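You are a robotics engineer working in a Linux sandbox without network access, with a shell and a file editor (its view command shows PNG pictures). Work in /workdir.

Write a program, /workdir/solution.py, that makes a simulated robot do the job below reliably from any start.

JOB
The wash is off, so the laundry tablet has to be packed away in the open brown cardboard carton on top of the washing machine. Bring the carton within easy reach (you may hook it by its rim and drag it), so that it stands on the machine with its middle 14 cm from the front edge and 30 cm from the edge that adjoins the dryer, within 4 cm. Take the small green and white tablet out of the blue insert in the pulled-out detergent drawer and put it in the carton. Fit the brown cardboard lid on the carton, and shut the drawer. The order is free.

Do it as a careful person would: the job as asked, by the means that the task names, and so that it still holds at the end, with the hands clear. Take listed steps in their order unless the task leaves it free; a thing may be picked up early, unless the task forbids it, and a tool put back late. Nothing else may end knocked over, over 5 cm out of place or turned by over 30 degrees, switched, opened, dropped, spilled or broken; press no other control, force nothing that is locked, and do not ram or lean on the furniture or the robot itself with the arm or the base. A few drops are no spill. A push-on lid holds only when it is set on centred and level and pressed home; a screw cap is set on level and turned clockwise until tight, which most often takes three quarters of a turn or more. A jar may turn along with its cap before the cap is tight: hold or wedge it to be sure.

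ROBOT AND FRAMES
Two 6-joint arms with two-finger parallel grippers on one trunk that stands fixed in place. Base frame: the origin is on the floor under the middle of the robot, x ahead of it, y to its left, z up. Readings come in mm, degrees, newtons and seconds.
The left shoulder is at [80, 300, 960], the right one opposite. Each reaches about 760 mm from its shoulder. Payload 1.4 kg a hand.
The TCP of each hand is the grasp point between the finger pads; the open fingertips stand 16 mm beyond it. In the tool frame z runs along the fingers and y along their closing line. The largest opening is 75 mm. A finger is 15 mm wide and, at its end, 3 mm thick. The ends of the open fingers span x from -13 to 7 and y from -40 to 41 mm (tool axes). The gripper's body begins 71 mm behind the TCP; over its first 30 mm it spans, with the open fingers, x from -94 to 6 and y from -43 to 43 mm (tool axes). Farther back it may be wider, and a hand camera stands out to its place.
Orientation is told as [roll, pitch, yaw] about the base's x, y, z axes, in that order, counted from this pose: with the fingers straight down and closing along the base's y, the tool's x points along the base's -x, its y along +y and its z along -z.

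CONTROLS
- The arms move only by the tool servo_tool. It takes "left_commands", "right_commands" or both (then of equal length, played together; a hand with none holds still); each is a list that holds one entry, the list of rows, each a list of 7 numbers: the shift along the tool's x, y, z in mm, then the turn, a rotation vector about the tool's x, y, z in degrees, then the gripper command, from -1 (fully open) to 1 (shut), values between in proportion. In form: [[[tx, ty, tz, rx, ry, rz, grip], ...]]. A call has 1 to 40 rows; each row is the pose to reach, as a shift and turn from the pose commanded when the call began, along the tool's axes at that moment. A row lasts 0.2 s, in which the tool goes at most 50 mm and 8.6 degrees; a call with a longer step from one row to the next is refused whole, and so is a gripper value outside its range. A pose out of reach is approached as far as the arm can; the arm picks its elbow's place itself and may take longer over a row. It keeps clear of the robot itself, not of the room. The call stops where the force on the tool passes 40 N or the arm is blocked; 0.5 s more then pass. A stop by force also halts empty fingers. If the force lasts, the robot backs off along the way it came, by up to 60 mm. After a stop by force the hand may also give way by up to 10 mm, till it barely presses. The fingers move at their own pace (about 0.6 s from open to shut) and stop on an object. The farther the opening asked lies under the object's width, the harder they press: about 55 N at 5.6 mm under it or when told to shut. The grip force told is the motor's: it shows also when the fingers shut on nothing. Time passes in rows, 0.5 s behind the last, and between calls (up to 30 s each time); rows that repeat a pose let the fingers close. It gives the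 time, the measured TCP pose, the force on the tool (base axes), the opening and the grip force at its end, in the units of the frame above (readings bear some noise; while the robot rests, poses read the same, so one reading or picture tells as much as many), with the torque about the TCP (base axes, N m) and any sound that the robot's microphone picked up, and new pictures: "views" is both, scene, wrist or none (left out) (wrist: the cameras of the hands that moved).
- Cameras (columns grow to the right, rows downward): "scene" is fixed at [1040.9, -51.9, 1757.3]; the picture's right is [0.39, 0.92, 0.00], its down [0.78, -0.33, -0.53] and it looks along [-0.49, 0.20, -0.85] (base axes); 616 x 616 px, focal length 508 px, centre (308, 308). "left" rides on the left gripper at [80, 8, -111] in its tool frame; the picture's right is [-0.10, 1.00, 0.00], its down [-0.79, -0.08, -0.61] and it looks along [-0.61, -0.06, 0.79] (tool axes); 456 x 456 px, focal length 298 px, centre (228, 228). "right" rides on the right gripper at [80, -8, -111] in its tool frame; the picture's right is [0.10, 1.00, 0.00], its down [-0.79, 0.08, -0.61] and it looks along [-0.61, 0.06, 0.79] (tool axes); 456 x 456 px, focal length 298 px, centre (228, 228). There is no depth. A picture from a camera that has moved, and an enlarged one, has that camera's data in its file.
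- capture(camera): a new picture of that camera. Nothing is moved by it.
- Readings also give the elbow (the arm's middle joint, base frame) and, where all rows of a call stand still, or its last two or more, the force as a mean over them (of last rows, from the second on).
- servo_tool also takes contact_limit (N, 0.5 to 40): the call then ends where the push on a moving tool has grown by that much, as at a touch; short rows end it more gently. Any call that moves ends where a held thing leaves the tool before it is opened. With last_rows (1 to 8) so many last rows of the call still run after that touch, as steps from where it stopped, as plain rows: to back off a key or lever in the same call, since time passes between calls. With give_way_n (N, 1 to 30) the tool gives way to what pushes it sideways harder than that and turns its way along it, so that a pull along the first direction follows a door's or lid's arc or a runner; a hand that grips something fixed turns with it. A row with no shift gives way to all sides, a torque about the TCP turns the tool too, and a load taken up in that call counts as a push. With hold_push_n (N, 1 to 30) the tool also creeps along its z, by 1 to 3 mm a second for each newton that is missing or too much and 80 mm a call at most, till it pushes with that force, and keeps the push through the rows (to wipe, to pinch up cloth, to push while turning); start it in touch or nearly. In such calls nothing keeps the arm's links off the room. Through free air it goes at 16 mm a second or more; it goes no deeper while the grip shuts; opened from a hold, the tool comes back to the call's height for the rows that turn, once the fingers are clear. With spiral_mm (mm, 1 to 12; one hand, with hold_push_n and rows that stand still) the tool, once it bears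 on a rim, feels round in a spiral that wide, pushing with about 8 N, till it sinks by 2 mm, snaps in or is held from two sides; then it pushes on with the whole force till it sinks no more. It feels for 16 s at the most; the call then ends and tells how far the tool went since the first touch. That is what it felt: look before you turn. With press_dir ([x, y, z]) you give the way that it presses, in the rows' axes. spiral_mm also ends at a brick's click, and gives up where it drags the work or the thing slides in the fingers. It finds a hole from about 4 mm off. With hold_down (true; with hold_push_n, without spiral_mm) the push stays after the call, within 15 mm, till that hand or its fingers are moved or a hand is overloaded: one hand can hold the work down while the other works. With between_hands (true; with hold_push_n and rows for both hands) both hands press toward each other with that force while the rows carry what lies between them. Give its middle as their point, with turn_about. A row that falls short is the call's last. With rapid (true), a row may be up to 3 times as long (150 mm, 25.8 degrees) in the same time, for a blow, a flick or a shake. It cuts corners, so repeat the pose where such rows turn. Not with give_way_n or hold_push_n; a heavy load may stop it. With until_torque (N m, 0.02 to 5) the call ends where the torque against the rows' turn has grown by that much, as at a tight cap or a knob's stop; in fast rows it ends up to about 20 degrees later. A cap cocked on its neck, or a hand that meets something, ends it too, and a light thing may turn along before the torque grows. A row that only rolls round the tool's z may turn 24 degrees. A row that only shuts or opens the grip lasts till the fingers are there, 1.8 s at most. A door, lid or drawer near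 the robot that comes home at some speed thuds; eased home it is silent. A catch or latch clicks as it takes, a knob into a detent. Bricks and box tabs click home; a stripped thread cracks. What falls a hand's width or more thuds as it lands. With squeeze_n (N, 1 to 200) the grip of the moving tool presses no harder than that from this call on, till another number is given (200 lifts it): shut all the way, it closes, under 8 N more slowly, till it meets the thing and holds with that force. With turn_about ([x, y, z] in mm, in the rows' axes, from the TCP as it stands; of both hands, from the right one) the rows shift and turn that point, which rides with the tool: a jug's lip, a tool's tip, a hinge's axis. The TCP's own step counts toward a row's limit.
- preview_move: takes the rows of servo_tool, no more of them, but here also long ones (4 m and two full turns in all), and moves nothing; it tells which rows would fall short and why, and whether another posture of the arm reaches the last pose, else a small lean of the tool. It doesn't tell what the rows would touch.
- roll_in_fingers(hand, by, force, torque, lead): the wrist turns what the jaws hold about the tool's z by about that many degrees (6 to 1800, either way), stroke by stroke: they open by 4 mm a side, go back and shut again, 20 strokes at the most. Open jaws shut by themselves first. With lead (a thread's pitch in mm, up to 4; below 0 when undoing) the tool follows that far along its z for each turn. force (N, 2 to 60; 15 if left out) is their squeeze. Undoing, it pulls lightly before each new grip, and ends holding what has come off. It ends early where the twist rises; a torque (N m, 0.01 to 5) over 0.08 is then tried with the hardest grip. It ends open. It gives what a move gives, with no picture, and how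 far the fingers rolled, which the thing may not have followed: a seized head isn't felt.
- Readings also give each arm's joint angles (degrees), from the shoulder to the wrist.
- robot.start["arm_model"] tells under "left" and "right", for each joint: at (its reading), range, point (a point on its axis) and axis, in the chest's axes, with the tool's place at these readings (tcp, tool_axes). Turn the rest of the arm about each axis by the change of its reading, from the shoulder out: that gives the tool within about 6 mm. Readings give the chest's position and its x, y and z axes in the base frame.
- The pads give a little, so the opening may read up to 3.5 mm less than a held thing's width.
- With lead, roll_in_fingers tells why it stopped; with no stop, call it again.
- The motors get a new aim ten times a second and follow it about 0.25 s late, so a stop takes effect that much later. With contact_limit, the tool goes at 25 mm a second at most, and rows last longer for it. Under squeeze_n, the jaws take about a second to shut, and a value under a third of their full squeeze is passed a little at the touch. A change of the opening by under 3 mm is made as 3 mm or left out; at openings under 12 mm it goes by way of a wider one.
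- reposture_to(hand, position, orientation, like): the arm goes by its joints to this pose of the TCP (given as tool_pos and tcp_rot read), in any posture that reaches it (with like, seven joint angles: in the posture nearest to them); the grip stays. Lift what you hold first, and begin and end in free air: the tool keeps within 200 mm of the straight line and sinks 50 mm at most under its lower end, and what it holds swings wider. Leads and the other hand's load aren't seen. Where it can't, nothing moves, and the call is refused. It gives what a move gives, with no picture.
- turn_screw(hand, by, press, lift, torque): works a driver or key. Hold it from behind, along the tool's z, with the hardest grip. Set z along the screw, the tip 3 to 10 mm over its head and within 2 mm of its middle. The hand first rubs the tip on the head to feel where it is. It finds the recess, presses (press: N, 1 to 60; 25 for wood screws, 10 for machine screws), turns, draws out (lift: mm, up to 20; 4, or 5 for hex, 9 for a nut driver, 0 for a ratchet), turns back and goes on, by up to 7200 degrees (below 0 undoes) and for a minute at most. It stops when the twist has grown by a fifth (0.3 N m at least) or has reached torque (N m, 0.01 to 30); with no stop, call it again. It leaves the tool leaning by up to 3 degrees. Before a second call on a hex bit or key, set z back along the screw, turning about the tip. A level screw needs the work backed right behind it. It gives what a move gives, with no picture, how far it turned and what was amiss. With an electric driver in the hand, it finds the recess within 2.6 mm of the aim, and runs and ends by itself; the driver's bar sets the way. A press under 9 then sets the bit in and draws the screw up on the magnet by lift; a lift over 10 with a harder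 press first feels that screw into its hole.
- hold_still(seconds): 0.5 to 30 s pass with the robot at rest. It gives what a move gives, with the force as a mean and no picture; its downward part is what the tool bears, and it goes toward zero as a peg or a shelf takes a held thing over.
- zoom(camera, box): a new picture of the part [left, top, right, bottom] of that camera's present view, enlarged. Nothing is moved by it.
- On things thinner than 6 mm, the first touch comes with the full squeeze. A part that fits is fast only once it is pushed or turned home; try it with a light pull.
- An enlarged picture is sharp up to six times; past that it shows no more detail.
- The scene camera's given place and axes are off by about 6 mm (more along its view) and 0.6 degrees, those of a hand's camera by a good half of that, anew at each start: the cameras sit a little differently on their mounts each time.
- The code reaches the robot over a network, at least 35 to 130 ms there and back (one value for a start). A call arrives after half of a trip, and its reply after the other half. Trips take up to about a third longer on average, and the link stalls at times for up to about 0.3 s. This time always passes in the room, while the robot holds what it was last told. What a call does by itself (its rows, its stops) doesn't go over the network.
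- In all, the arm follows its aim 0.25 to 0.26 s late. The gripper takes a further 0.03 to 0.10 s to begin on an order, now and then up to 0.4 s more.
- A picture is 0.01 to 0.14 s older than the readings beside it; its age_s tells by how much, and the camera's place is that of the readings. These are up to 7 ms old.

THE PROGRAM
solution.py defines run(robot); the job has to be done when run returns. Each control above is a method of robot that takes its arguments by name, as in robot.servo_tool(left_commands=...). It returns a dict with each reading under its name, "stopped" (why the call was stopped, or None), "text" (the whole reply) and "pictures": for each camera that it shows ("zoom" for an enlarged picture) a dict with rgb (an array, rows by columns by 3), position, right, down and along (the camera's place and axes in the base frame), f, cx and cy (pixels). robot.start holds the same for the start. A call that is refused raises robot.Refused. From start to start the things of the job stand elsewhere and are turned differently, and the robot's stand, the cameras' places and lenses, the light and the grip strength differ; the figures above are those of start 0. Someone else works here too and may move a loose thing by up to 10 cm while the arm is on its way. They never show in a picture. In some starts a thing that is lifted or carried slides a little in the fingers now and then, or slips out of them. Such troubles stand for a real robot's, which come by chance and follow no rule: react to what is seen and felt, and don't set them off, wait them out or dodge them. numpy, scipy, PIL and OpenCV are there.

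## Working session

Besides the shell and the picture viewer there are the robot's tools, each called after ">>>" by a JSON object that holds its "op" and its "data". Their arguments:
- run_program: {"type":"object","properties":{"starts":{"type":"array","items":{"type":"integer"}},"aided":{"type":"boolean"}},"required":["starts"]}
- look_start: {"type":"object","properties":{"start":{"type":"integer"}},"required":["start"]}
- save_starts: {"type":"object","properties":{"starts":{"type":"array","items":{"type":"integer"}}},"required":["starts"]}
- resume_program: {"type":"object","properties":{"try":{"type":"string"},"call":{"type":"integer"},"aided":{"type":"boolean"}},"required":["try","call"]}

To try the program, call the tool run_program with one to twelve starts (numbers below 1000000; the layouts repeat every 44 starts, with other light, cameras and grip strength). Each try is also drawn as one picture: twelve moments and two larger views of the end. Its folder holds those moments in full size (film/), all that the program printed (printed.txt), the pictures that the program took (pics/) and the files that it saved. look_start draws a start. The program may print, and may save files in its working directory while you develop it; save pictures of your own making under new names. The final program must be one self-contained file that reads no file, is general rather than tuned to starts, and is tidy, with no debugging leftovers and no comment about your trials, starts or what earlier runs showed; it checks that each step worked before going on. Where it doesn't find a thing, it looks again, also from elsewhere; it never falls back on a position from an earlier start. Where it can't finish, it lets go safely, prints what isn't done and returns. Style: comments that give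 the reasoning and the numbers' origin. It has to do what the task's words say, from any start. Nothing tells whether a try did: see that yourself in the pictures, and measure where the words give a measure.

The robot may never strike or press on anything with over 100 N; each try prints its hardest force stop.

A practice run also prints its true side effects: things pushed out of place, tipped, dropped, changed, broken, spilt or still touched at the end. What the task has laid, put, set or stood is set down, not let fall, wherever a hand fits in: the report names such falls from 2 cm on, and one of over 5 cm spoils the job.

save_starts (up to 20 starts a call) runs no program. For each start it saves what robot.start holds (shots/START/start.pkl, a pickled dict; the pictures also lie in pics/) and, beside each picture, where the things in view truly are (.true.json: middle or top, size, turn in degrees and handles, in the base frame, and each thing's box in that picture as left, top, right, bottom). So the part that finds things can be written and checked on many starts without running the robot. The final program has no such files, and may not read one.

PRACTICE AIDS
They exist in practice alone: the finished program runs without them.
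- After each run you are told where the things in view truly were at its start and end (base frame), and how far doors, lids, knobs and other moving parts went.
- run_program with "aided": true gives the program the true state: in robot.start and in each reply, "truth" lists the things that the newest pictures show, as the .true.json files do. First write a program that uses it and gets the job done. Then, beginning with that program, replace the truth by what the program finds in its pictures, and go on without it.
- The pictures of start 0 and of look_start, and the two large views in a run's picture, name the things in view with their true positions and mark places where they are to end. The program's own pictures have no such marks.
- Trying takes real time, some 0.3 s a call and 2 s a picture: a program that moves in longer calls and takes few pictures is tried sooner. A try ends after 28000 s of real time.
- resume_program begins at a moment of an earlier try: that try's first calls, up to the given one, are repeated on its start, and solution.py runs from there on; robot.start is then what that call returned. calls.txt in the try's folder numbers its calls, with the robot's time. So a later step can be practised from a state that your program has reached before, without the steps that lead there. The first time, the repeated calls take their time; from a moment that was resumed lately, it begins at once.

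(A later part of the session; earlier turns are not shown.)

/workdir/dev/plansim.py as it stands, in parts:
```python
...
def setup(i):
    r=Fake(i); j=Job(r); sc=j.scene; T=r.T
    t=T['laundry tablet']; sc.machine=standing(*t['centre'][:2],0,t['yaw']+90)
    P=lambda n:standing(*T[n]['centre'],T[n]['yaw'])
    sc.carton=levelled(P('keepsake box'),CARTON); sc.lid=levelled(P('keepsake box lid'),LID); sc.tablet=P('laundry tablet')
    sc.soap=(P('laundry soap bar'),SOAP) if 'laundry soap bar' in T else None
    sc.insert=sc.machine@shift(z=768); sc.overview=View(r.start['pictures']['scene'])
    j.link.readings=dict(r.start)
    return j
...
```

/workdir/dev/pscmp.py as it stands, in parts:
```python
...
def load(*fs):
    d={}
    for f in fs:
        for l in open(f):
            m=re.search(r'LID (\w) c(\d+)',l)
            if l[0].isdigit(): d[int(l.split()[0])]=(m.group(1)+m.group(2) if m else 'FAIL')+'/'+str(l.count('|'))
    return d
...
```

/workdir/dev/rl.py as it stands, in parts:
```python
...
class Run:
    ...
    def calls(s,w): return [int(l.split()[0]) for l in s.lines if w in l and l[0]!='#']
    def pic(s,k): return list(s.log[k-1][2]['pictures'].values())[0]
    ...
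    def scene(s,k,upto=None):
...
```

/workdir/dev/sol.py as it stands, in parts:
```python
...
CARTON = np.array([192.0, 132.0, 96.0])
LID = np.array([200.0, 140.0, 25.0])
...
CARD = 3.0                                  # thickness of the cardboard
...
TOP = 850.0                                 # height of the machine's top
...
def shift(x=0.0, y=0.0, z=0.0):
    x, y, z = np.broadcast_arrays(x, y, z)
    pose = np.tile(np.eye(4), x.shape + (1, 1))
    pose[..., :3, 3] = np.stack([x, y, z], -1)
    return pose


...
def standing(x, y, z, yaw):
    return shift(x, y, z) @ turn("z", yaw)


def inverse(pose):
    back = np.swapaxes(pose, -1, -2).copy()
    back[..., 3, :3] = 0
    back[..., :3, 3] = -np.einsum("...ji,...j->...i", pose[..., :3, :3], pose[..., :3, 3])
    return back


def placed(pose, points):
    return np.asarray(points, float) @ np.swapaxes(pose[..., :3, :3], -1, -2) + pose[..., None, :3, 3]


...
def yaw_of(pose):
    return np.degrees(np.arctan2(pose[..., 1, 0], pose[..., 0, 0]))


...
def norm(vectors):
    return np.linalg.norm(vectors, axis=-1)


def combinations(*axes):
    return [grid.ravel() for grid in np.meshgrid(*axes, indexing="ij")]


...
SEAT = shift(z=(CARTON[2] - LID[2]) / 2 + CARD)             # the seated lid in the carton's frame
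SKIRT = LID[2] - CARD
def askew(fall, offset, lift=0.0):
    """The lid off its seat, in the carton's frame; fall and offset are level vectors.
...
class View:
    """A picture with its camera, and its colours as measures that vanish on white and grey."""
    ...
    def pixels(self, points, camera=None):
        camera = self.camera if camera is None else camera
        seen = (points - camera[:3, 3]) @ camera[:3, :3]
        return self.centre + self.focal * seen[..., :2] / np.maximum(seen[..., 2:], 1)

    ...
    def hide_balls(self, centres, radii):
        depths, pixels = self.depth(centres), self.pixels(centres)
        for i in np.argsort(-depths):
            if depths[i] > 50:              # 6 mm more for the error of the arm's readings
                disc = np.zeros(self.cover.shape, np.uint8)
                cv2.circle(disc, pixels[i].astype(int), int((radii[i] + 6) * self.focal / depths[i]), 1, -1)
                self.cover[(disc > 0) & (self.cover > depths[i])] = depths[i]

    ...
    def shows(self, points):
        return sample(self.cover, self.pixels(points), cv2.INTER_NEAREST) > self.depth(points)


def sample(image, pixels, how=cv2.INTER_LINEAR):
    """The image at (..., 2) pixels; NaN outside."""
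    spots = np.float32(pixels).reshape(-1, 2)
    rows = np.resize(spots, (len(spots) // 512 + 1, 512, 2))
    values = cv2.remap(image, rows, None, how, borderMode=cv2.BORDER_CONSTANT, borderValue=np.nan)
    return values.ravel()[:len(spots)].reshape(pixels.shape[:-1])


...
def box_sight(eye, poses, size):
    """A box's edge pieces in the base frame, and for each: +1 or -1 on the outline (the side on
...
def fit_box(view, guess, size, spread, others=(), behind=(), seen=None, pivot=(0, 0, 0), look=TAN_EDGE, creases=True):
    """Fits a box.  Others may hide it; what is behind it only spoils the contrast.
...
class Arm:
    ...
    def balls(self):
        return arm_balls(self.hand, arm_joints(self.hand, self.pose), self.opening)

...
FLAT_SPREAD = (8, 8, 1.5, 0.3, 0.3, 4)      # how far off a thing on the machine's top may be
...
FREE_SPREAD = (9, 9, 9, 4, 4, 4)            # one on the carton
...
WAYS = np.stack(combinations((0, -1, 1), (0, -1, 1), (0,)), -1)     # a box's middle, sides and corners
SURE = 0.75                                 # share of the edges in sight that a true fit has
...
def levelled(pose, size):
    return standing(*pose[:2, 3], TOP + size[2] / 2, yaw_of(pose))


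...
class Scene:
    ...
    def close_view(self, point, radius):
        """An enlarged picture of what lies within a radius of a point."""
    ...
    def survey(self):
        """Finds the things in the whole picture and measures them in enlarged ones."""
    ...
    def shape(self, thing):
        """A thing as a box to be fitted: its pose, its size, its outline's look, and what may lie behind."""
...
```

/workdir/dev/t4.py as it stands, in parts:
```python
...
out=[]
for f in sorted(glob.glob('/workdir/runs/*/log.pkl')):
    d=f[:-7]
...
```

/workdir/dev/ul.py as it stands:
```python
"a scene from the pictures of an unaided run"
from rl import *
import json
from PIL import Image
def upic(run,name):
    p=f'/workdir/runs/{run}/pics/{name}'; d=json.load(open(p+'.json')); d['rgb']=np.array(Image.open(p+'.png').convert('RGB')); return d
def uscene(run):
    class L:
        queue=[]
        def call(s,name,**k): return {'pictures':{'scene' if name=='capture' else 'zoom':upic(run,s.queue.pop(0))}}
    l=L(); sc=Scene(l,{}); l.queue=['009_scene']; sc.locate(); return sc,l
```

```bash
cd /workdir/dev; grep -n "SPREAD\|^SKIRT\|^SEAT\|^SURE\|_EDGE" ../src/10_head.py ../src/30_vision.py ../src/50_scene.py | head -30; grep -n "def askew" -A16 ../src/*.py; sed -n '/^def box_edges/,/^def search_box/p' ../src/30_vision.py; grep -n "^def \|^class " ../src/30_vision.py
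```

```text
../src/10_head.py:148:SEAT = shift(z=(CARTON[2] - LID[2]) / 2 + CARD)             # the seated lid in the carton's frame
../src/10_head.py:149:SKIRT = LID[2] - CARD
../src/30_vision.py:6:TAN_EDGE = (35, -8, 0, 0, 0)
../src/30_vision.py:7:BLUE_EDGE = (0, 25, 0, 0, 0)
../src/30_vision.py:8:BRIGHT_EDGE = (0, 0, 25, 0, 0)
../src/30_vision.py:9:ANY_EDGE = (0, 0, 0, 25, 20)
../src/30_vision.py:10:GLARE_EDGE = (35, -8, 12, 12, 0)            # card that the light has bleached: more tan, or else brighter
../src/30_vision.py:189:def fit_box(view, guess, size, spread, others=(), behind=(), seen=None, pivot=(0, 0, 0), look=TAN_EDGE, creases=True):
../src/30_vision.py:209:    looks = np.where(((side == 0) | faint)[:, None], ANY_EDGE, signs * look)
../src/30_vision.py:296:    lines = [((LEFT, BACK, 849), (RIGHT, BACK, 849), BRIGHT_EDGE),
../src/30_vision.py:297:             ((RIGHT, 118, 848), (LEFT, 118, 848), BRIGHT_EDGE),        # the groove behind the fascia
../src/30_vision.py:298:             ((LEFT, 113, 846), (RIGHT, 113, 846), BRIGHT_EDGE),
../src/30_vision.py:299:             ((RIGHT, BACK, 846), (RIGHT, 120, 846), BRIGHT_EDGE),
../src/30_vision.py:300:             ((486, 120, 848), (486, 520, 848), BRIGHT_EDGE),           # the dryer's edge
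../src/30_vision.py:301:             ((-PANEL_HALF, -71, 818), (PANEL_HALF, -71, 818), BRIGHT_EDGE)]
../src/30_vision.py:303:        lines.append(((LEFT, 120, 850), (LEFT, BACK, 850), BRIGHT_EDGE))
../src/30_vision.py:309:                          (*(0.85 * np.array(b) + 0.15 * h * out), INSERT_RIM), BLUE_EDGE))
../src/30_vision.py:324:    return ends, np.tile(-np.array(BRIGHT_EDGE), (len(ends), 1))
../src/30_vision.py:337:                               np.tile(-np.array(BRIGHT_EDGE), (len(ends), 1)), [3.5] * 3 + [0.35] * 3)
../src/30_vision.py:372:        parts.append((placed(inverse(pose), ends[side != 0]), side[side != 0, None] * np.array(TAN_EDGE)))
../src/50_scene.py:3:FLAT_SPREAD = (8, 8, 1.5, 0.3, 0.3, 4)      # how far off a thing on the machine's top may be
../src/50_scene.py:4:SLID_SPREAD = (12, 12, 1.5, 0.3, 0.3, 7)    # one that has just been slid
../src/50_scene.py:5:DRAGGED_SPREAD = (12, 12, 12, 5, 5, 7)      # one that the hand is on, and may have dragged
../src/50_scene.py:6:INSERT_SPREAD = (8, 8, 0.3, 0.1, 0.1, 4)    # the insert, which lies loose in the drawer
../src/50_scene.py:7:FREE_SPREAD = (9, 9, 9, 4, 4, 4)            # one on the carton
../src/50_scene.py:8:HELD_SPREAD = (8, 8, 8, 6, 6, 4)            # one in the hand, about its grasp
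../src/50_scene.py:9:ARM_SPREAD = (8, 8, 8, 2.5, 2.5, 2.5)       # and the hand itself, from where it is read
../src/50_scene.py:10:STANDING_SPREADS = FLAT_SPREAD, FREE_SPREAD         # a box may have tipped over an edge, or rest on the other
../src/50_scene.py:12:SURE = 0.75                                 # share of the edges in sight that a true fit has
../src/50_scene.py:82:        for spread in STANDING_SPREADS:
../src/10_head.py:152:def askew(fall, offset, lift=0.0):
../src/10_head.py-153-    """The lid off its seat, in the carton's frame; fall and offset are level vectors.
../src/10_head.py-154-
../src/10_head.py-155-    It slopes by fall across the carton and lies lift above the rim at its lowest side or corner.
../src/10_head.py-156-    """
../src/10_head.py-157-    slope = np.degrees(np.arctan(fall / (CARTON - np.abs(offset))))
../src/10_head.py-158-    corner = np.sign(fall) * CARTON / 2 + [0, 0, LID[2] / 2 - CARD]
../src/10_head.py-159-    return (SEAT @ moved(corner + [0, 0, lift]) @ turn("y", slope[..., 0]) @ turn("x", -slope[..., 1])
../src/10_head.py-160-            @ moved(offset - corner))
def box_edges(size, length):
    """The pieces of a box's edges, with the normals of the faces to their left and right."""
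    ends, faces, unit = [], [], np.eye(3)
    for axis, a, b in itertools.product(range(3), (-1, 1), (-1, 1)):
        first, second = a * unit[(axis + 1) % 3], b * unit[(axis + 2) % 3]
        middle, half = (first + second) * size / 2, np.cross(second, first) * size / 2
        cut = pieces(middle - half, middle + half, length)
        ends.append(cut)
        faces += [(first, second)] * len(cut)
    return np.concatenate(ends), np.array(faces)


def box_sight(eye, poses, size):
    """A box's edge pieces in the base frame, and for each: +1 or -1 on the outline (the side on
    which the box lies in the picture), else 0; and whether it is a crease between two seen faces."""
    ends, faces = box_edges(size, np.clip(norm(poses[..., :3, 3] - eye).mean() / 15, 12, 30))
    sight = placed(inverse(poses), [eye]) - ends[:, 0]
    seen = np.einsum("...ni,nki->...nk", sight, faces) > 0
    world = placed(poses, ends.reshape(-1, 3)).reshape(poses.shape[:-2] + ends.shape)
    return world, seen[..., 0] * 1 - seen[..., 1] * 1, seen.all(-1)


def edge_normals(ends):
    along = ends[..., 1, :] - ends[..., 0, :]
    return np.stack([-along[..., 1], along[..., 0]], -1) / (norm(along)[..., None] + 1e-9)


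def edge_strength(view, ends, looks, offsets):
    """For each piece (pixel ends), how well the picture shows its kind of edge at each offset."""
    along = ends[:, :1] + (ends[:, 1:] - ends[:, :1]) * np.linspace(0, 1, 9)[:, None]
    spots = along[:, :, None] + edge_normals(ends)[:, None, None] * offsets[:, None]
    tan, blue, bright = (np.nan_to_num(2 * gaussian_filter1d(sample(image, spots).mean(1), 1.8, order=1))
                         for image in (view.tan, view.blue, view.bright))
    steps = np.stack([tan, blue, bright, np.abs(bright), np.abs(tan)], -1)
    return np.maximum(np.einsum("nok,nk->no", steps, looks), 0)


def fit_edges(view, project, looks, spread):
    """Finds the parameters that lay a model's edge pieces on the picture's edges.

    project gives the pieces' pixel ends for some parameters, and spread is how far from zero
    each parameter may well be.  Random draws find the right valley and ever narrower weighted
    least squares its bottom.  Gives the parameters and how well each piece is borne out (0 to 1).
    """
    spread = np.asarray(spread, float)
    unit, best = np.eye(len(spread)), np.zeros(len(spread))
    draws = np.random.default_rng(0).normal(size=(3000, len(spread))) * np.linspace(0, 1.3, 3000)[:, None]
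    for coarse in (True, False, False):
        ends = project(best * spread)
        normals = edge_normals(ends)
        slopes = np.stack([100 * ((project((best + 0.01 * e) * spread) - ends).mean(1) * normals).sum(1)
                           for e in unit], 1)
        reach = np.clip(2.5 * norm(slopes).max(), 5, 70) if coarse else 5
        offsets = np.arange(-reach - 3, reach + 3, 0.5)
        strength = edge_strength(view, ends, looks, offsets)
        before, after = np.roll(strength, 1, 1), np.roll(strength, -1, 1)
        peak = (strength >= before) & (strength > after) & (strength > 0.25) & (np.abs(offsets) < reach + 1)
        place = offsets + peak * 0.25 * (before - after) / np.minimum(before + after - 2 * strength, -1e-9)
        worth = peak * strength / (0.6 + strength)
        keep = np.argsort(-worth, 1)[:, :6]
        place, worth = np.take_along_axis(place, keep, 1), np.take_along_axis(worth, keep, 1)

        def pull(steps, width):
            miss = place - (steps @ slopes.T)[..., None]
            return worth * np.exp(-0.5 * (miss / width) ** 2)

        def merit(steps, width):
            return pull(steps, width).max(-1).sum(-1) - 0.5 * ((best + steps) ** 2).sum(-1)

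        widest = max(reach / 8, 1.5)
        steps = draws[np.argsort(-merit(draws, widest))[:25]] if coarse else 0 * draws[:1]
        for width in np.geomspace(widest, 0.9, 12 if coarse else 4):
            weights = pull(steps, width)
            total = weights.sum(-1)
            aim = (weights * place).sum(-1) / (total + 1e-9)
            trust = total / (total + 0.2) / (0.6 * width) ** 2
            steps = np.linalg.solve(np.einsum("sn,ni,nj->sij", trust, slopes, slopes) + unit,
                                    ((trust * aim) @ slopes - best)[..., None])[..., 0]
        step = steps[np.argmax(merit(steps, 1.2))]
        support = pull(step, 1.5).max(-1)
        best = best + step
    return best * spread, np.minimum(support / 0.45, 1)


def fit_box(view, guess, size, spread, others=(), behind=(), seen=None, pivot=(0, 0, 0), look=TAN_EDGE, creases=True):
    """Fits a box.  Others may hide it; what is behind it only spoils the contrast.

    The spread counts about a pivot in the box's frame, and the edges in sight are those of the
    pose seen.  Gives the pose, the share of these that bear it out, and the share in sight.
    """
    seen = guess if seen is None else seen
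    ends, side, crease = box_sight(view.eye, seen, size)
    middles = view.pixels(ends.mean(1))

    def over(boxes):
        mask = np.zeros(view.cover.shape, np.float32)
        for box in boxes:
            mask[view.outline(*box)] = 1
        return sample(cv2.dilate(mask, np.ones((7, 7))), middles) > 0

    local, faint = placed(inverse(seen), ends), over(behind)
    level, foot = np.abs(local[:, 1, 2] - local[:, 0, 2]) < 1, local[:, 0, 2] < 1 - size[2] / 2
    local[crease, :, :2] *= 1 - 2 * BEVEL / size[:2]
    signs = np.where([1, 1, 1, 0, 0], side[:, None], 1)
    looks = np.where(((side == 0) | faint)[:, None], ANY_EDGE, signs * look)
    wanted = ((side != 0) | (crease & level & creases)) & ~(faint & level & foot)
    used = wanted & view.shows(ends).all(1) & ~over(others)
    if used.sum() < 6:
        return guess, 0.0, 0.0
    frame, local = guess @ moved(pivot), local[used] - pivot
    step, support = fit_edges(view, lambda x: view.pixels(placed(nudged(frame, x), local)), looks[used], spread)
    return nudged(frame, step) @ inverse(moved(pivot)), support.mean(), used.sum() / wanted.sum()


def fit_box_loosely(view, guess, size, spread, pivot, steps, **options):
    """Fits a box that may be so far off that it shows other edges than its guess would.

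    The fit starts from several steps aside and is run again with the edges that then show.  Of
    fits that are borne out alike, the nearest is taken.  Gives the pose and its support.
    """
    fits = []
    for start in moved(steps) @ guess:
        seen = fit_box(view, start, size, spread, pivot=pivot, **options)[0]
        pose, support, _ = fit_box(view, start, size, spread, seen=seen, pivot=pivot, **options)
        off = step_between(guess @ moved(pivot), pose @ moved(pivot))
        fits.append((support - norm(off[:3]) / 250 - norm(off[3:]) / 200, pose, support))
    return max(fits, key=lambda fit: fit[0])[1:]


def search_box(view, machine, size, others=(), strict=1.0):
13:class View:
82:def sample(image, pixels, how=cv2.INTER_LINEAR):
90:def blobs(mask):
97:def pieces(start, end, length=30.0):
105:def box_edges(size, length):
117:def box_sight(eye, poses, size):
127:def edge_normals(ends):
132:def edge_strength(view, ends, looks, offsets):
142:def fit_edges(view, project, looks, spread):
189:def fit_box(view, guess, size, spread, others=(), behind=(), seen=None, pivot=(0, 0, 0), look=TAN_EDGE, creases=True):
219:def fit_box_loosely(view, guess, size, spread, pivot, steps, **options):
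234:def search_box(view, machine, size, others=(), strict=1.0):
263:def fit_tablet(view, patch, floor):
290:def machine_edges(eye):
314:def robot_edges(eye):
327:def find_mount(view, tool, gap):
341:def find_machine(view):
362:def calibrate(view, machine, boxes):
```

```bash
cd /workdir/dev; export OMP_NUM_THREADS=1; cat > t1.py <<'E'
from ul import *
run='075_start587'
sc,l=uscene(run)
ims=[]
for n in (212,485):
    l.queue=[f'{n:03d}_scene']+[f'{n+1:03d}_zoom']*6
    sc.survey()
    view=sc.close_view(sc.carton[:3,3],195)
    starts = [*askew(SKIRT * WAYS, 17 * WAYS), *askew(SKIRT * WAYS[1:], 40 * WAYS[1:]), shift(z=SKIRT) @ SEAT]
    for s in starts:
        lid,sup,sh=fit_box(view, sc.carton @ s, LID, FREE_SPREAD, behind=[(sc.carton, CARTON)])
        rel=inverse(sc.carton)@lid
        print(n,s[:3,3].round(),'->',rel[:3,3].round(1),np.degrees(rel[:2,2]).round(1),round(sup,2))
    lid2,sup,sh=fit_box(view, sc.carton @ SEAT, LID, FLAT_SPREAD, behind=[(sc.carton, CARTON)])
    rel=inverse(sc.carton)@lid2
    print(n,'FLAT',rel[:3,3].round(1),np.degrees(rel[:2,2]).round(1),round(sup,2))
    rgb=upic(run,f'{n+1:03d}_zoom')['rgb']
    for lid in (None,sc.lid,sc.carton@SEAT):
        im=cv2.resize(rgb,None,fx=1,fy=1).copy()
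        if lid is not None:
            ends,side,crease=box_sight(view.eye,lid,LID)
            for e in view.pixels(ends[(side!=0)|crease]): cv2.line(im,tuple((e[0]).round().astype(int)),tuple(((e[0]+e[1])/2).round().astype(int)),(255,0,0),1)
        h=im.shape[0]; ims.append(cv2.resize(im[int(.18*h):int(.9*h),int(.15*h):int(.87*h)],(620,620),interpolation=cv2.INTER_CUBIC))
Image.fromarray(np.vstack([np.hstack(ims[:3]),np.hstack(ims[3:])])).save('m2.png')
E
python3 t1.py | grep -v "^[a-z]"
```

```text
212 [ 0.  0. 38.] -> [ 32.3 -15.5  71.1] [-1.8 -1.1] 0.96
212 [  0. -16.  48.] -> [ 30.5 -15.2  69.9] [-2.1 -1.2] 0.92
212 [ 0. 16. 48.] -> [ 1.3 -1.9 39.2] [0.2 0.7] 0.8
212 [-16.   0.  48.] -> [-4.2 -8.4 52.8] [-10.9  -2.8] 0.68
212 [-18. -16.  58.] -> [-10.9  -7.8  50.4] [-12.8  -3. ] 0.64
212 [-18.  16.  58.] -> [-1.4 -1.2 37.1] [-0.2  0.2] 0.61
212 [16.  0. 48.] -> [19.6 -8.1 47.9] [ 5.9 -1.1] 0.59
212 [ 18. -16.  58.] -> [ 32.4 -15.7  71.3] [-1.8 -0.9] 0.93
212 [18. 16. 58.] -> [28.  -8.3 56.8] [5.  2.9] 0.68
212 [  0. -39.  45.] -> [  3.5 -38.5  41.2] [-0.1 -5.5] 0.34
212 [ 0. 39. 45.] -> [ 3.8 38.5 41.2] [0.1 5.4] 0.3
212 [-39.   0.  47.] -> [-25.6  -8.3  50.3] [-1.9 -8. ] 0.48
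212 [-40. -39.  53.] -> [-40.1 -38.5  52.9] [ -8.  -13.3] 0.0
212 [-40.  39.  53.] -> [-39.7  38.4  52.4] [-7.8 13.4] 0.02
212 [39.  0. 47.] -> [ 38.3 -19.4  67.6] [ 4.1 -4.4] 0.62
212 [ 40. -39.  53.] -> [ 26.6 -18.5  55.3] [ 4.7 -8.1] 0.48
212 [40. 39. 53.] -> [31.6 43.4 60.7] [4.3 6.8] 0.26
212 [ 0.  0. 60.] -> [ 33.2 -15.8  72. ] [-1.9 -1. ] 0.96
212 FLAT [ 1.2 -1.8 38.6] [0.4 0.1] 0.8
485 [ 0.  0. 38.] -> [ 5.6 -3.7 42.5] [ 0.3 -0. ] 0.89
485 [  0. -16.  48.] -> [ 41.6 -21.   75.7] [-1.7 -1.4] 0.92
485 [ 0. 16. 48.] -> [ 0.8 -2.  39.4] [-0.2  0.2] 0.86
485 [-16.   0.  48.] -> [-7.3 -1.4 37.2] [-3.1 -0.7] 0.68
485 [-18. -16.  58.] -> [-17.5  -8.4  49.3] [-14.5  -3. ] 0.62
485 [-18.  16.  58.] -> [-10.7  -2.1  38.3] [-5.3 -1.1] 0.7
485 [16.  0. 48.] -> [ 8.9 -5.2 45.6] [ 0.1 -0. ] 0.89
485 [ 18. -16.  58.] -> [ 39.9 -20.3  74.4] [-1.4 -1.9] 0.89
485 [18. 16. 58.] -> [23.7 -4.3 47.3] [7.2 4.4] 0.66
485 [  0. -39.  45.] -> [  5.6 -19.8  44.3] [ -0.5 -15.6] 0.4
485 [ 0. 39. 45.] -> [ 4.  38.5 40.5] [0.4 5.5] 0.3
485 [-39.   0.  47.] -> [-33.8  -1.   36. ] [-7.9 -0.7] 0.47
485 [-40. -39.  53.] -> [-38.9 -18.   64.8] [-10.7 -14. ] 0.26
485 [-40.  39.  53.] -> [-38.5  38.   50.9] [-7.2 13.5] 0.03
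485 [39.  0. 47.] -> [30.  -8.4 53.4] [6.8 1.6] 0.65
485 [ 40. -39.  53.] -> [ 48.7 -26.7  70.8] [ 5.3 -3.1] 0.47
485 [40. 39. 53.] -> [34.9 40.6 58.1] [5.6 7.6] 0.2
485 [ 0.  0. 60.] -> [12.3 -6.8 48.8] [-0.1 -0. ] 0.88
485 FLAT [ 3.  -2.6 40.2] [ 0.4 -0. ] 0.87
```

View /workdir/dev/m2.png

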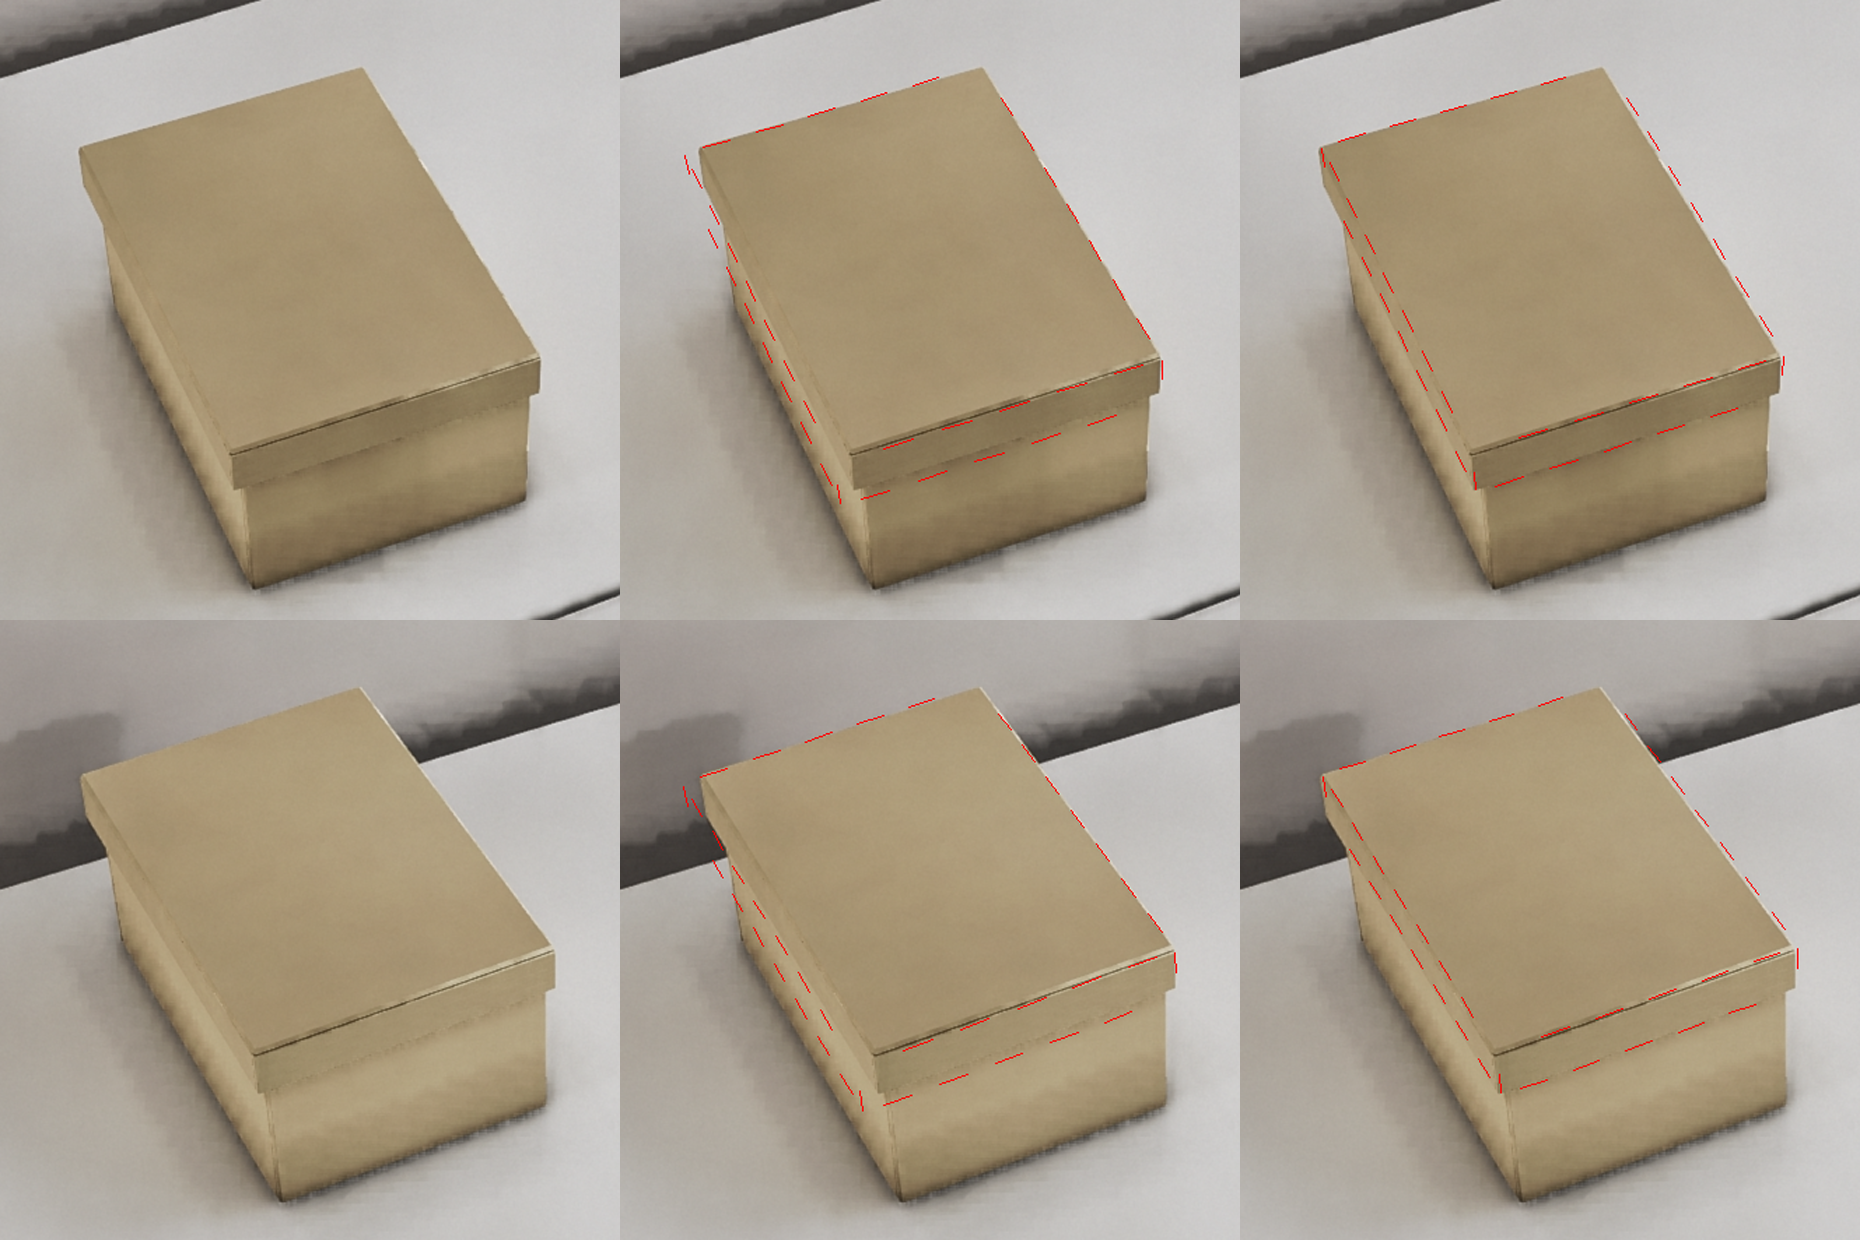

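```bash
cd /workdir/dev; ls ../runs | sed 's/_start.*//' | uniq -c | tr '\n' ' ' | tr -s ' '; echo; sed -n 24,112p ../src/50_scene.py; cat rl.py | head -30
```

```text
 1 002 1 005 1 006 1 007 1 008 1 009 1 010 2 011 6 012 1 013 1 014 1 015 1 016 1 017 6 018 1 019 1 020 1 021 8 022 4 023 4 024 4 025 4 026 10 027 6 028 1 029 1 030 1 031 1 032 1 033 4 034 6 035 10 036 6 037 12 038 6 039 8 040 12 041 12 042 12 043 12 044 12 045 12 046 12 047 1 048 1 049 1 050 5 051 12 052 12 053 3 054 11 055 1 056 1 057 8 058 11 059 1 060 12 061 8 062 4 063 2 064 12 065 12 066 12 067 1 068 1 069 12 070 12 071 11 072 3 073 3 074 12 075 1 076 

class Scene:
    """Finds the things and keeps their poses in the base frame."""

    def __init__(self, link, arms):
        self.link, self.arms = link, arms
        self.camera_error, self.mounts = np.zeros(6), {}
        self.picture = self.overview = self.white = None
        self.machine = self.carton = self.lid = self.soap = self.insert = self.tablet = None
        self.drawer_out, self.packed = DRAWER_TRAVEL, False
        self.left_places = {"carton": [], "lid": []}        # where each last seemed to be gone from

    # -- pictures

    def view(self, picture):
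        view = View(picture, self.camera_error, self.white)
        for arm in self.arms.values():
            view.hide_balls(*arm.balls())
        return view

    def wide_view(self):
        self.picture = self.link.call("capture", camera="scene")["pictures"]["scene"]
        self.overview = self.view(self.picture)
        return self.overview

    def close_view(self, point, radius):
        """An enlarged picture of what lies within a radius of a point."""
        whole = self.overview
        size = whole.cover.shape[0]
        side = int(np.clip(2 * radius * whole.focal / whole.depth(point), size / 6, size))
        left, top = (int(np.clip(c - side / 2, 0, size - side)) for c in whole.pixels(point))
        reply = self.link.call("zoom", camera="scene", box=[left, top, left + side, top + side])
        return self.view(reply["pictures"]["zoom"])

    def hand_view(self, arm):
        """The first picture, taken with the fingers open and empty, tells how the camera sits."""
        view = View(self.link.call("capture", camera=arm.hand)["pictures"][arm.hand])
        if arm.hand not in self.mounts:
            self.mounts[arm.hand] = find_mount(view, arm.pose, arm.opening)
        view.camera = arm.pose @ self.mounts[arm.hand]
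        balls = hand_balls(arm.opening)
        view.hide_balls(placed(arm.pose, balls[:, :3]), balls[:, 3] - 3)
        return view

    def hidden(self, centres, radii, points):
        """The share of the points that balls (..., n, 3) hide from the scene camera."""
        rays = points - self.overview.eye
        lengths = norm(rays)
        centres = centres - self.overview.eye
        along = centres @ np.swapaxes(rays / lengths[..., None], -1, -2)
        covers = (norm(centres)[..., None] ** 2 - along ** 2 < (radii[:, None] + 6) ** 2)
        return (covers & (along < lengths[..., None, :])).any(-2).mean(-1)

    # -- finding

    def find_box(self, view, size, beside=(), hiding=()):
        """A box that stands on the machine beside others, and maybe behind some; or None."""
        others = [*beside, *hiding]
        for spread in STANDING_SPREADS:
            fits = []
            for strict in (1.0, 0.6, 0.35):
                fits += [fit_box(view, pose, size, spread, others)
                         for pose in search_box(view, self.machine, size, others, strict)]
                fits = [(pose, support, share) for pose, support, share in fits
                        if share > 0.3 and all(footprint_gap(pose, size, *box) > -12 for box in beside)]
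                pose, support, _ = max(fits, key=lambda fit: fit[1] * fit[2] ** 0.3, default=(None, 0, 0))
                if support >= SURE:
                    return pose
            # A third of the first box's outline may be lost against the other one, tan on tan.
            if support >= SURE - 0.17 and not others and spread == FLAT_SPREAD:
                return pose
        return None

    def locate(self):
        """Finds the machine and trues the camera; tells whether that worked."""
        self.camera_error = np.zeros(6)
        view = self.wide_view()
        machine = find_machine(view)
        if machine is None:
            return False
        self.machine = machine
        x, y = combinations(np.linspace(LEFT + 20, RIGHT - 20, 30), np.linspace(FRONT + 40, BACK - 20, 30))
        spots = view.pixels(placed(machine, np.stack([x, y, 0 * x + TOP], -1)))
        colours = np.stack([sample(np.float32(self.picture["rgb"][..., i]), spots) for i in range(3)], -1)
        self.white = np.median(colours[sample(view.bright, spots) > 0.8], 0)
        view, boxes = self.view(self.picture), []
        for size in (CARTON, LID):
            pose = self.find_box(view, size, boxes)
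            if pose is not None:
"helpers to replay run logs"
import sys,pickle,glob,re
sys.path.insert(0,'/workdir/dev')
from sol import *
import viz
np.set_printoptions(linewidth=200,suppress=True,precision=2)
class Run:
    def __init__(s,name):
        s.d='/workdir/runs/'+name; s.log=pickle.load(open(s.d+'/log.pkl','rb')); s.lines=open(s.d+'/trace.txt').read().split('\n')
    def calls(s,w): return [int(l.split()[0]) for l in s.lines if w in l and l[0]!='#']
    def pic(s,k): return list(s.log[k-1][2]['pictures'].values())[0]
    def truth(s,k):
        T={}
        for n,_,r in s.log[:k]:
            for t in r.get('truth') or []: T[t['name']]=t
        return T
    def scene(s,k,upto=None):
        "a scene whose robot replays the log from call k on; the machine is located as in the run"
        run=s
        class R:
            class Refused(Exception): pass
            n=k-1
            def capture(r,camera): r.n+=1; return run.log[r.n-1][2]
            def zoom(r,camera,box): r.n+=1; return run.log[r.n-1][2]
        def readings(k): return next(r for n,_,r in s.log[:k][::-1] if 'left_tool_pos' in r and n=='servo_tool')
        r=R(); r.start=dict(readings(k)); r.start['pictures']=viz.load(0)[0]['pictures']
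        l=Link(r); sc=Scene(l,{h:Arm(l,h) for h in HANDS})
        c=s.calls('locate.wide')[-1]; r.n=c-1; l.readings=readings(c); sc.locate()
        r.n=k-1; l.readings=readings(k)
        return sc
```

```bash
cd /workdir/runs; ls */log.pkl | sed 's/_start.*//' | uniq -c | tr '\n' ' ' | tr -s ' '; echo; grep -h "measure_covered" 06[0-4]_*/trace.txt | awk '{print $3,$4}' | sort | uniq -c | head; grep -h "measure_covered" 064_*/trace.txt | head -3; grep -c measure_covered */trace.txt | awk -F: '{s+=$2} END {print s}'; df -h /tmp | tail -1; free -g | head -2
```

```text
 1 005 1 006 1 007 1 008 1 010 1 012 1 016 1 017 1 019 1 020 1 021 1 032 4 034 6 035 10 036 12 038 6 039 8 040 12 041 12 042 12 043 12 044 1 048 5 051 3 054 1 056 1 057 8 058 8 062 4 063 2 064 3 073 3 074 
     75  
296 survey.<genexpr>.find_covered.measure_covered.close_view 
305 nudge_lid.measure_covered.close_view 
307 nudge_lid.measure_covered.close_view 
1101
/dev/vda        252G   23G   59G  29% /
               total        used        free      shared  buff/cache   available
Mem:               3           0           3           0           0           3
```

```bash
cd /workdir/dev; export OMP_NUM_THREADS=1; mkdir -p /tmp/cov; cat > cov1.py <<'E'
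"dataset of covered pictures with truth"
from rl import *
import os,io,contextlib
runs=sorted(os.path.basename(os.path.dirname(p)) for p in glob.glob('/workdir/runs/*/log.pkl'))
runs=[r for r in runs if r>='035'][int(sys.argv[1])::2]
for name in runs:
    try:
        R=Run(name); ks=R.calls('measure_covered')
        if not ks or not any(r.get('truth') for _,_,r in R.log): continue
        with contextlib.redirect_stdout(io.StringIO()): sc=R.scene(ks[0])
        out=[]
        for k in ks:
            T={t['name']:t for t in R.log[k-1][2].get('truth') or []}
            if 'keepsake box' not in T or 'keepsake box lid' not in T or T['keepsake box lid']['centre'][2]<900: continue
            sc.link.readings=next(r for n,_,r in R.log[:k][::-1] if 'left_tool_pos' in r and n=='servo_tool')
            kind='survey' if any(l.startswith(f'{k} ') and 'survey' in l for l in R.lines) else 'nudge'
            out.append(dict(run=name,k=k,kind=kind,pic=R.pic(k),err=sc.camera_error,white=sc.white,balls=[a.balls() for a in sc.arms.values()],C=T['keepsake box'],L=T['keepsake box lid']))
        pickle.dump(out,open(f'/tmp/cov/{name}.pkl','wb')); print(name,len(out),flush=True)
    except Exception as e: print(name,repr(e))
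E
(python3 cov1.py 0 >/tmp/c0.txt 2>&1 & python3 cov1.py 1 > /tmp/c1.txt 2>&1; wait); cat /tmp/c0.txt /tmp/c1.txt | awk '{n++; s+=$2} END {print n,s}'; grep -h Err /tmp/c?.txt | head
```

```text
120 657
057_start425 IndexError('list index out of range')
056_start425 IndexError('list index out of range')
```

```bash
cd /workdir/dev; export OMP_NUM_THREADS=1; cat > cov0.py <<'E'
from ul import *
run='075_start587'
sc,l=uscene(run); out=[]
for n in (196,212,233,251,272,300,382,395,410,454,485,500,515,528,546,560,576,598,615,639):
    l.queue=[f'{n:03d}_scene']+[f'{n+1:03d}_zoom']*6
    sc.survey(); c=sc.carton
    out.append(dict(run=run,k=n+1,kind='survey',pic=upic(run,f'{n+1:03d}_zoom'),err=sc.camera_error,white=sc.white,balls=[],C=dict(centre=c[:3,3],yaw=yaw_of(c),tilt=0),L=dict(centre=(c@SEAT)[:3,3],yaw=yaw_of(c),tilt=0)))
pickle.dump(out,open(f'/tmp/cov/{run}.pkl','wb'))
E
python3 cov0.py >/dev/null; cat > cov2.py <<'E'
from rl import *
import os
def mkview(d):
    v=View(d['pic'],d['err'],d['white'])
    for b in d['balls']: v.hide_balls(*b)
    return v
if __name__=='__main__':
  res=[]
  starts = [*askew(SKIRT * WAYS, 17 * WAYS), *askew(SKIRT * WAYS[1:], 40 * WAYS[1:]), shift(z=SKIRT) @ SEAT]
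  x, y = combinations(*(np.linspace(-0.42, 0.42, 12) * side for side in LID[:2]))
  rng=np.random.default_rng(1)
  for p in sorted(glob.glob('/tmp/cov/*.pkl'))[int(sys.argv[1])::2]:
    for d in pickle.load(open(p,'rb')):
        v=mkview(d); c=standing(*(np.array(d['C']['centre'][:2])+rng.normal(size=2)*3),TOP+48,d['C']['yaw']+rng.normal())
        e={k:d[k] for k in ('run','k','kind','C','L')}; e['guess']=c
        for name,sp in (('A',(9,9,9,4,4,4)),('B',(9,9,2,4,4,4))):
            fits=[]
            for s in starts:
                lid,sup,sh=fit_box(v,c@s,LID,sp,behind=[(c,CARTON)])
                spots = placed(lid, np.stack([x, y, 0 * x + LID[2] / 2], -1))
                face = sample(v.bright, v.pixels(spots[v.shows(spots)]))
                fits.append((lid,sup,bool(len(face) and np.percentile(face, 10) > 0.6 * np.percentile(face, 90))))
            e[name]=fits
        lid=max(e['B'],key=lambda f:f[1])[0]
        e['carton']=levelled(fit_box(v,c,CARTON,FLAT_SPREAD,[(lid,LID)])[0],CARTON)
        res.append(e)
    pickle.dump(res,open(f'/tmp/covres{sys.argv[1]}.pkl','wb'))
E
time (python3 cov2.py 0 >/tmp/c0.txt 2>&1 & python3 cov2.py 1 > /tmp/c1.txt 2>&1; wait); tail -3 /tmp/c0.txt
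```

```text
real	4m7.733s
user	7m13.376s
sys	0m3.737s
```

```bash
cd /workdir/dev; export OMP_NUM_THREADS=1; cat > cov3.py <<'E'
from rl import *
D=sum((pickle.load(open(f'/tmp/covres{i}.pkl','rb')) for i in (0,1)),[])
corners=np.array([[a,b,1] for a in (-1,1) for b in (-1,1)])*CARTON/2
def hover(c,lid): return LID[2]/2-CARD-placed(inverse(lid)@c,corners)[:,2].max()
def tilt(l): return np.degrees(np.arccos(min(l[2,2],1)))
def verdict(c,l):
    n=(inverse(c)@l)[:3,2]
    return (np.abs(n[:2])<=np.sin(np.radians(3.3))).all() and l[2,3]<(c@SEAT)[2,3]+SKIRT/2
def ev(name,pick,show=False):
    none=fs=fa=0; errs=[]; te=[]
    for e in D:
        l=pick(e); seated=e['L']['centre'][2]<938.5
        if l is None:
            none+=1
            if show and e['kind']=='survey': print('  none',e['run'],e['k'])
            continue
        v=verdict(e['carton'],l); rel=inverse(e['carton'])@l
        err=norm((l[:3,3]-e['carton'][:3,3])-(np.array(e['L']['centre'])-e['C']['centre'])); errs.append(err); te.append(abs(tilt(l)-e['L']['tilt']))
        fs+=v and not seated; fa+=seated and not v
        if show and (v!=seated or err>18): print('  ',e['run'],e['k'],e['kind'],'true z',e['L']['centre'][2],'tilt',e['L']['tilt'],'ct',e['C']['tilt'],'fit',rel[:3,3].round(),np.degrees(rel[:2,2]).round(1),'err',round(err),'WRONG'*int(v!=seated))
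    print(name,len(D),'none',none,'false seated',fs,'false askew',fa,'err',np.percentile(errs,[50,90,97,100]).round(1),'tilt',np.percentile(te,[50,90,97,100]).round(1))
def picker(sets,k):
    def pick(e):
        f=[(s-max(hover(e['guess'],l),0)*k,l) for n in sets for l,s,ok in e[n] if ok and s>=SURE]
        return max(f,key=lambda t:t[0])[1] if f else None
    return pick
if __name__=='__main__':
    import collections
    print(sorted(collections.Counter((round(e['L']['centre'][2]/3)*3,round(e['L']['tilt']/2)*2) for e in D).items()))
    for sets in ('A','B','AB'):
        for k in (0,1/300,1/150,1/80): ev(f'{sets} {k:.4f}',picker(sets,k))
    ev('A',picker('A',0),True); ev('B',picker('B',1/150),True)
E
python3 cov3.py | grep -v "075_start587.*WRONG" | cut -c1-900
```

```text
[((936, 0), 394), ((942, 4), 1), ((942, 12), 6), ((945, 8), 74), ((945, 10), 17), ((945, 12), 76), ((948, 8), 51), ((948, 10), 8), ((951, 12), 13), ((954, 8), 18), ((954, 12), 4), ((954, 14), 7), ((957, 6), 3), ((957, 12), 3), ((969, 24), 1), ((978, 28), 1)]
A 0.0000 677 none 12 false seated 0 false askew 29 err [ 2.9 10.9 23.5 63.2] tilt [0.6 1.2 1.9 8.6]
A 0.0033 677 none 12 false seated 0 false askew 18 err [ 2.6  8.2 16.9 51.5] tilt [0.6 1.2 1.8 9.7]
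A 0.0067 677 none 12 false seated 0 false askew 11 err [ 2.4  6.7 13.8 32.2] tilt [0.6 1.2 1.4 9.7]
A 0.0125 677 none 12 false seated 0 false askew 11 err [ 2.4  5.8 12.3 32.2] tilt [0.6 1.1 1.5 9.7]
B 0.0000 677 none 13 false seated 0 false askew 14 err [ 3.1  9.2 16.9 43.9] tilt [ 0.7  1.2  1.5 10.1]
B 0.0033 677 none 13 false seated 0 false askew 12 err [ 2.7  6.8 12.3 43.9] tilt [ 0.7  1.2  1.5 11.7]
B 0.0067 677 none 13 false seated 0 false askew 8 err [ 2.6  6.1  9.3 42.4] tilt [ 0.7  1.2  1.5 13.6]
B 0.0125 677 none 13 false seated 0 false askew 6 err [ 2.5  5.5  8.8 31.8] tilt [ 0.7  1.2  1.4 13.6]
AB 0.0000 677 none 11 false seated 0 false askew 28 err [ 3.  10.7 24.6 63.2] tilt [ 0.6  1.2  1.9 10.1]
AB 0.0033 677 none 11 false seated 0 false askew 18 err [ 2.6  7.2 17.  51.5] tilt [ 0.6  1.2  1.8 10.1]
AB 0.0067 677 none 11 false seated 0 false askew 11 err [ 2.4  5.9 14.9 42.4] tilt [ 0.6  1.2  1.4 13.6]
AB 0.0125 677 none 11 false seated 0 false askew 8 err [ 2.4  5.5 10.6 32.2] tilt [ 0.6  1.1  1.4 13.6]
   042_start238 149 nudge true z 936.0 tilt 0 ct 0 fit [ -8. -12.  37.] [-7.1  1.4] err 15 WRONG
   043_start239 181 nudge true z 936.0 tilt 0 ct 0 fit [ -5. -14.  55.] [-0.6  1.7] err 23 WRONG
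   043_start244 251 survey true z 946.0 tilt 8 ct 0 fit [ 4.  1. 47.] [-7.9  0.1] err 32 
   043_start244 284 survey true z 936.0 tilt 0 ct 0 fit [22.  6. 41.] [-0.5  1.3] err 22 
   044_start285 222 survey true z 936.0 tilt 0 ct 0 fit [-11.   0.  50.] [1.  0.6] err 15 WRONG
   044_start285 235 nudge true z 936.0 tilt 0 ct 0 fit [-6.  3. 54.] [-3.6 -2.8] err 18 WRONG
   044_start285 237 nudge true z 936.0 tilt 0 ct 0 fit [ 2.  1. 48.] [3.7 6.7] err 10 WRONG
   044_start285 239 nudge true z 936.0 tilt 0 ct 0 fit [ 3.  2. 48.] [4.  6.3] err 10 WRONG
   044_start322 165 nudge true z 936.0 tilt 0 ct 0 fit [-13.   1.  47.] [-5.3  1. ] err 16 WRONG
   074_start542 171 nudge true z 936.0 tilt 0 ct 0 fit [-21.  -6.  59.] [ 1.3 -0.8] err 30 WRONG
   035_start115 204 nudge true z 936.0 tilt 0 ct 0 fit [15.  1. 42.] [ 8.4 -1.9] err 15 WRONG
   038_start214 232 nudge true z 953.0 tilt 14 ct 0 fit [57. -9. 69.] [ 10.7 -11.5] err 19 
  none 038_start214 236
   042_start233 203 nudge true z 946.0 tilt 7 ct 0 fit [-4. -7. 71.] [-9.2 -0.7] err 29 
   042_start233 207 nudge true z 947.0 tilt 7 ct 0 fit [14. -7. 72.] [-7.8 -0.8] err 30 
   044_start244 204 survey true z 945.0 tilt 8 ct 0 fit [ 3.  0. 48.] [-7.9  0.1] err 32 
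   044_start323 171 survey true z 936.0 tilt 0 ct 0 fit [ 19. -26.  72.] [-3.7 -4.5] err 47 WRONG
   062_start425 212 nudge true z 936.0 tilt 0 ct 0 fit [ 0. -0. 44.] [-0.2 -4. ] err 6 WRONG
A 677 none 12 false seated 0 false askew 29 err [ 2.9 10.9 23.5 63.2] tilt [0.6 1.2 1.9 8.6]
   035_start121 198 nudge true z 936.0 tilt 0 ct 0 fit [ 1. -1. 38.] [ 0.  -3.6] err 2 WRONG
  none 038_start207 222
   043_start244 251 survey true z 946.0 tilt 8 ct 0 fit [ 4. -2. 44.] [-7.6  0.3] err 32 
   043_start244 284 survey true z 936.0 tilt 0 ct 0 fit [22.  5. 40.] [-0.4  1.3] err 21 
   044_start285 237 nudge true z 936.0 tilt 0 ct 0 fit [17.  1. 47.] [13.2  2.7] err 18 WRONG
   044_start285 241 nudge true z 936.0 tilt 0 ct 0 fit [-1.  0. 57.] [ 4.6 10.6] err 19 WRONG
   058_start425 238 nudge true z 970.0 tilt 23 ct 0 fit [-9.  2. 57.] [-4.4 12. ] err 28 
   035_start115 204 nudge true z 936.0 tilt 0 ct 0 fit [ 7. -2. 48.] [ 8.7 -1.9] err 12 WRONG
  none 038_start214 236
   042_start233 207 nudge true z 947.0 tilt 7 ct 0 fit [12. -6. 68.] [-7.5 -1.4] err 26 
   044_start244 204 survey true z 945.0 tilt 8 ct 0 fit [ 2. -2. 44.] [-7.6  0.3] err 32 
   062_start425 212 nudge true z 936.0 tilt 0 ct 0 fit [-3. -1. 41.] [-0. -4.] err 4 WRONG
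B 677 none 13 false seated 0 false askew 8 err [ 2.6  6.1  9.3 42.4] tilt [ 0.7  1.2  1.5 13.6]
```

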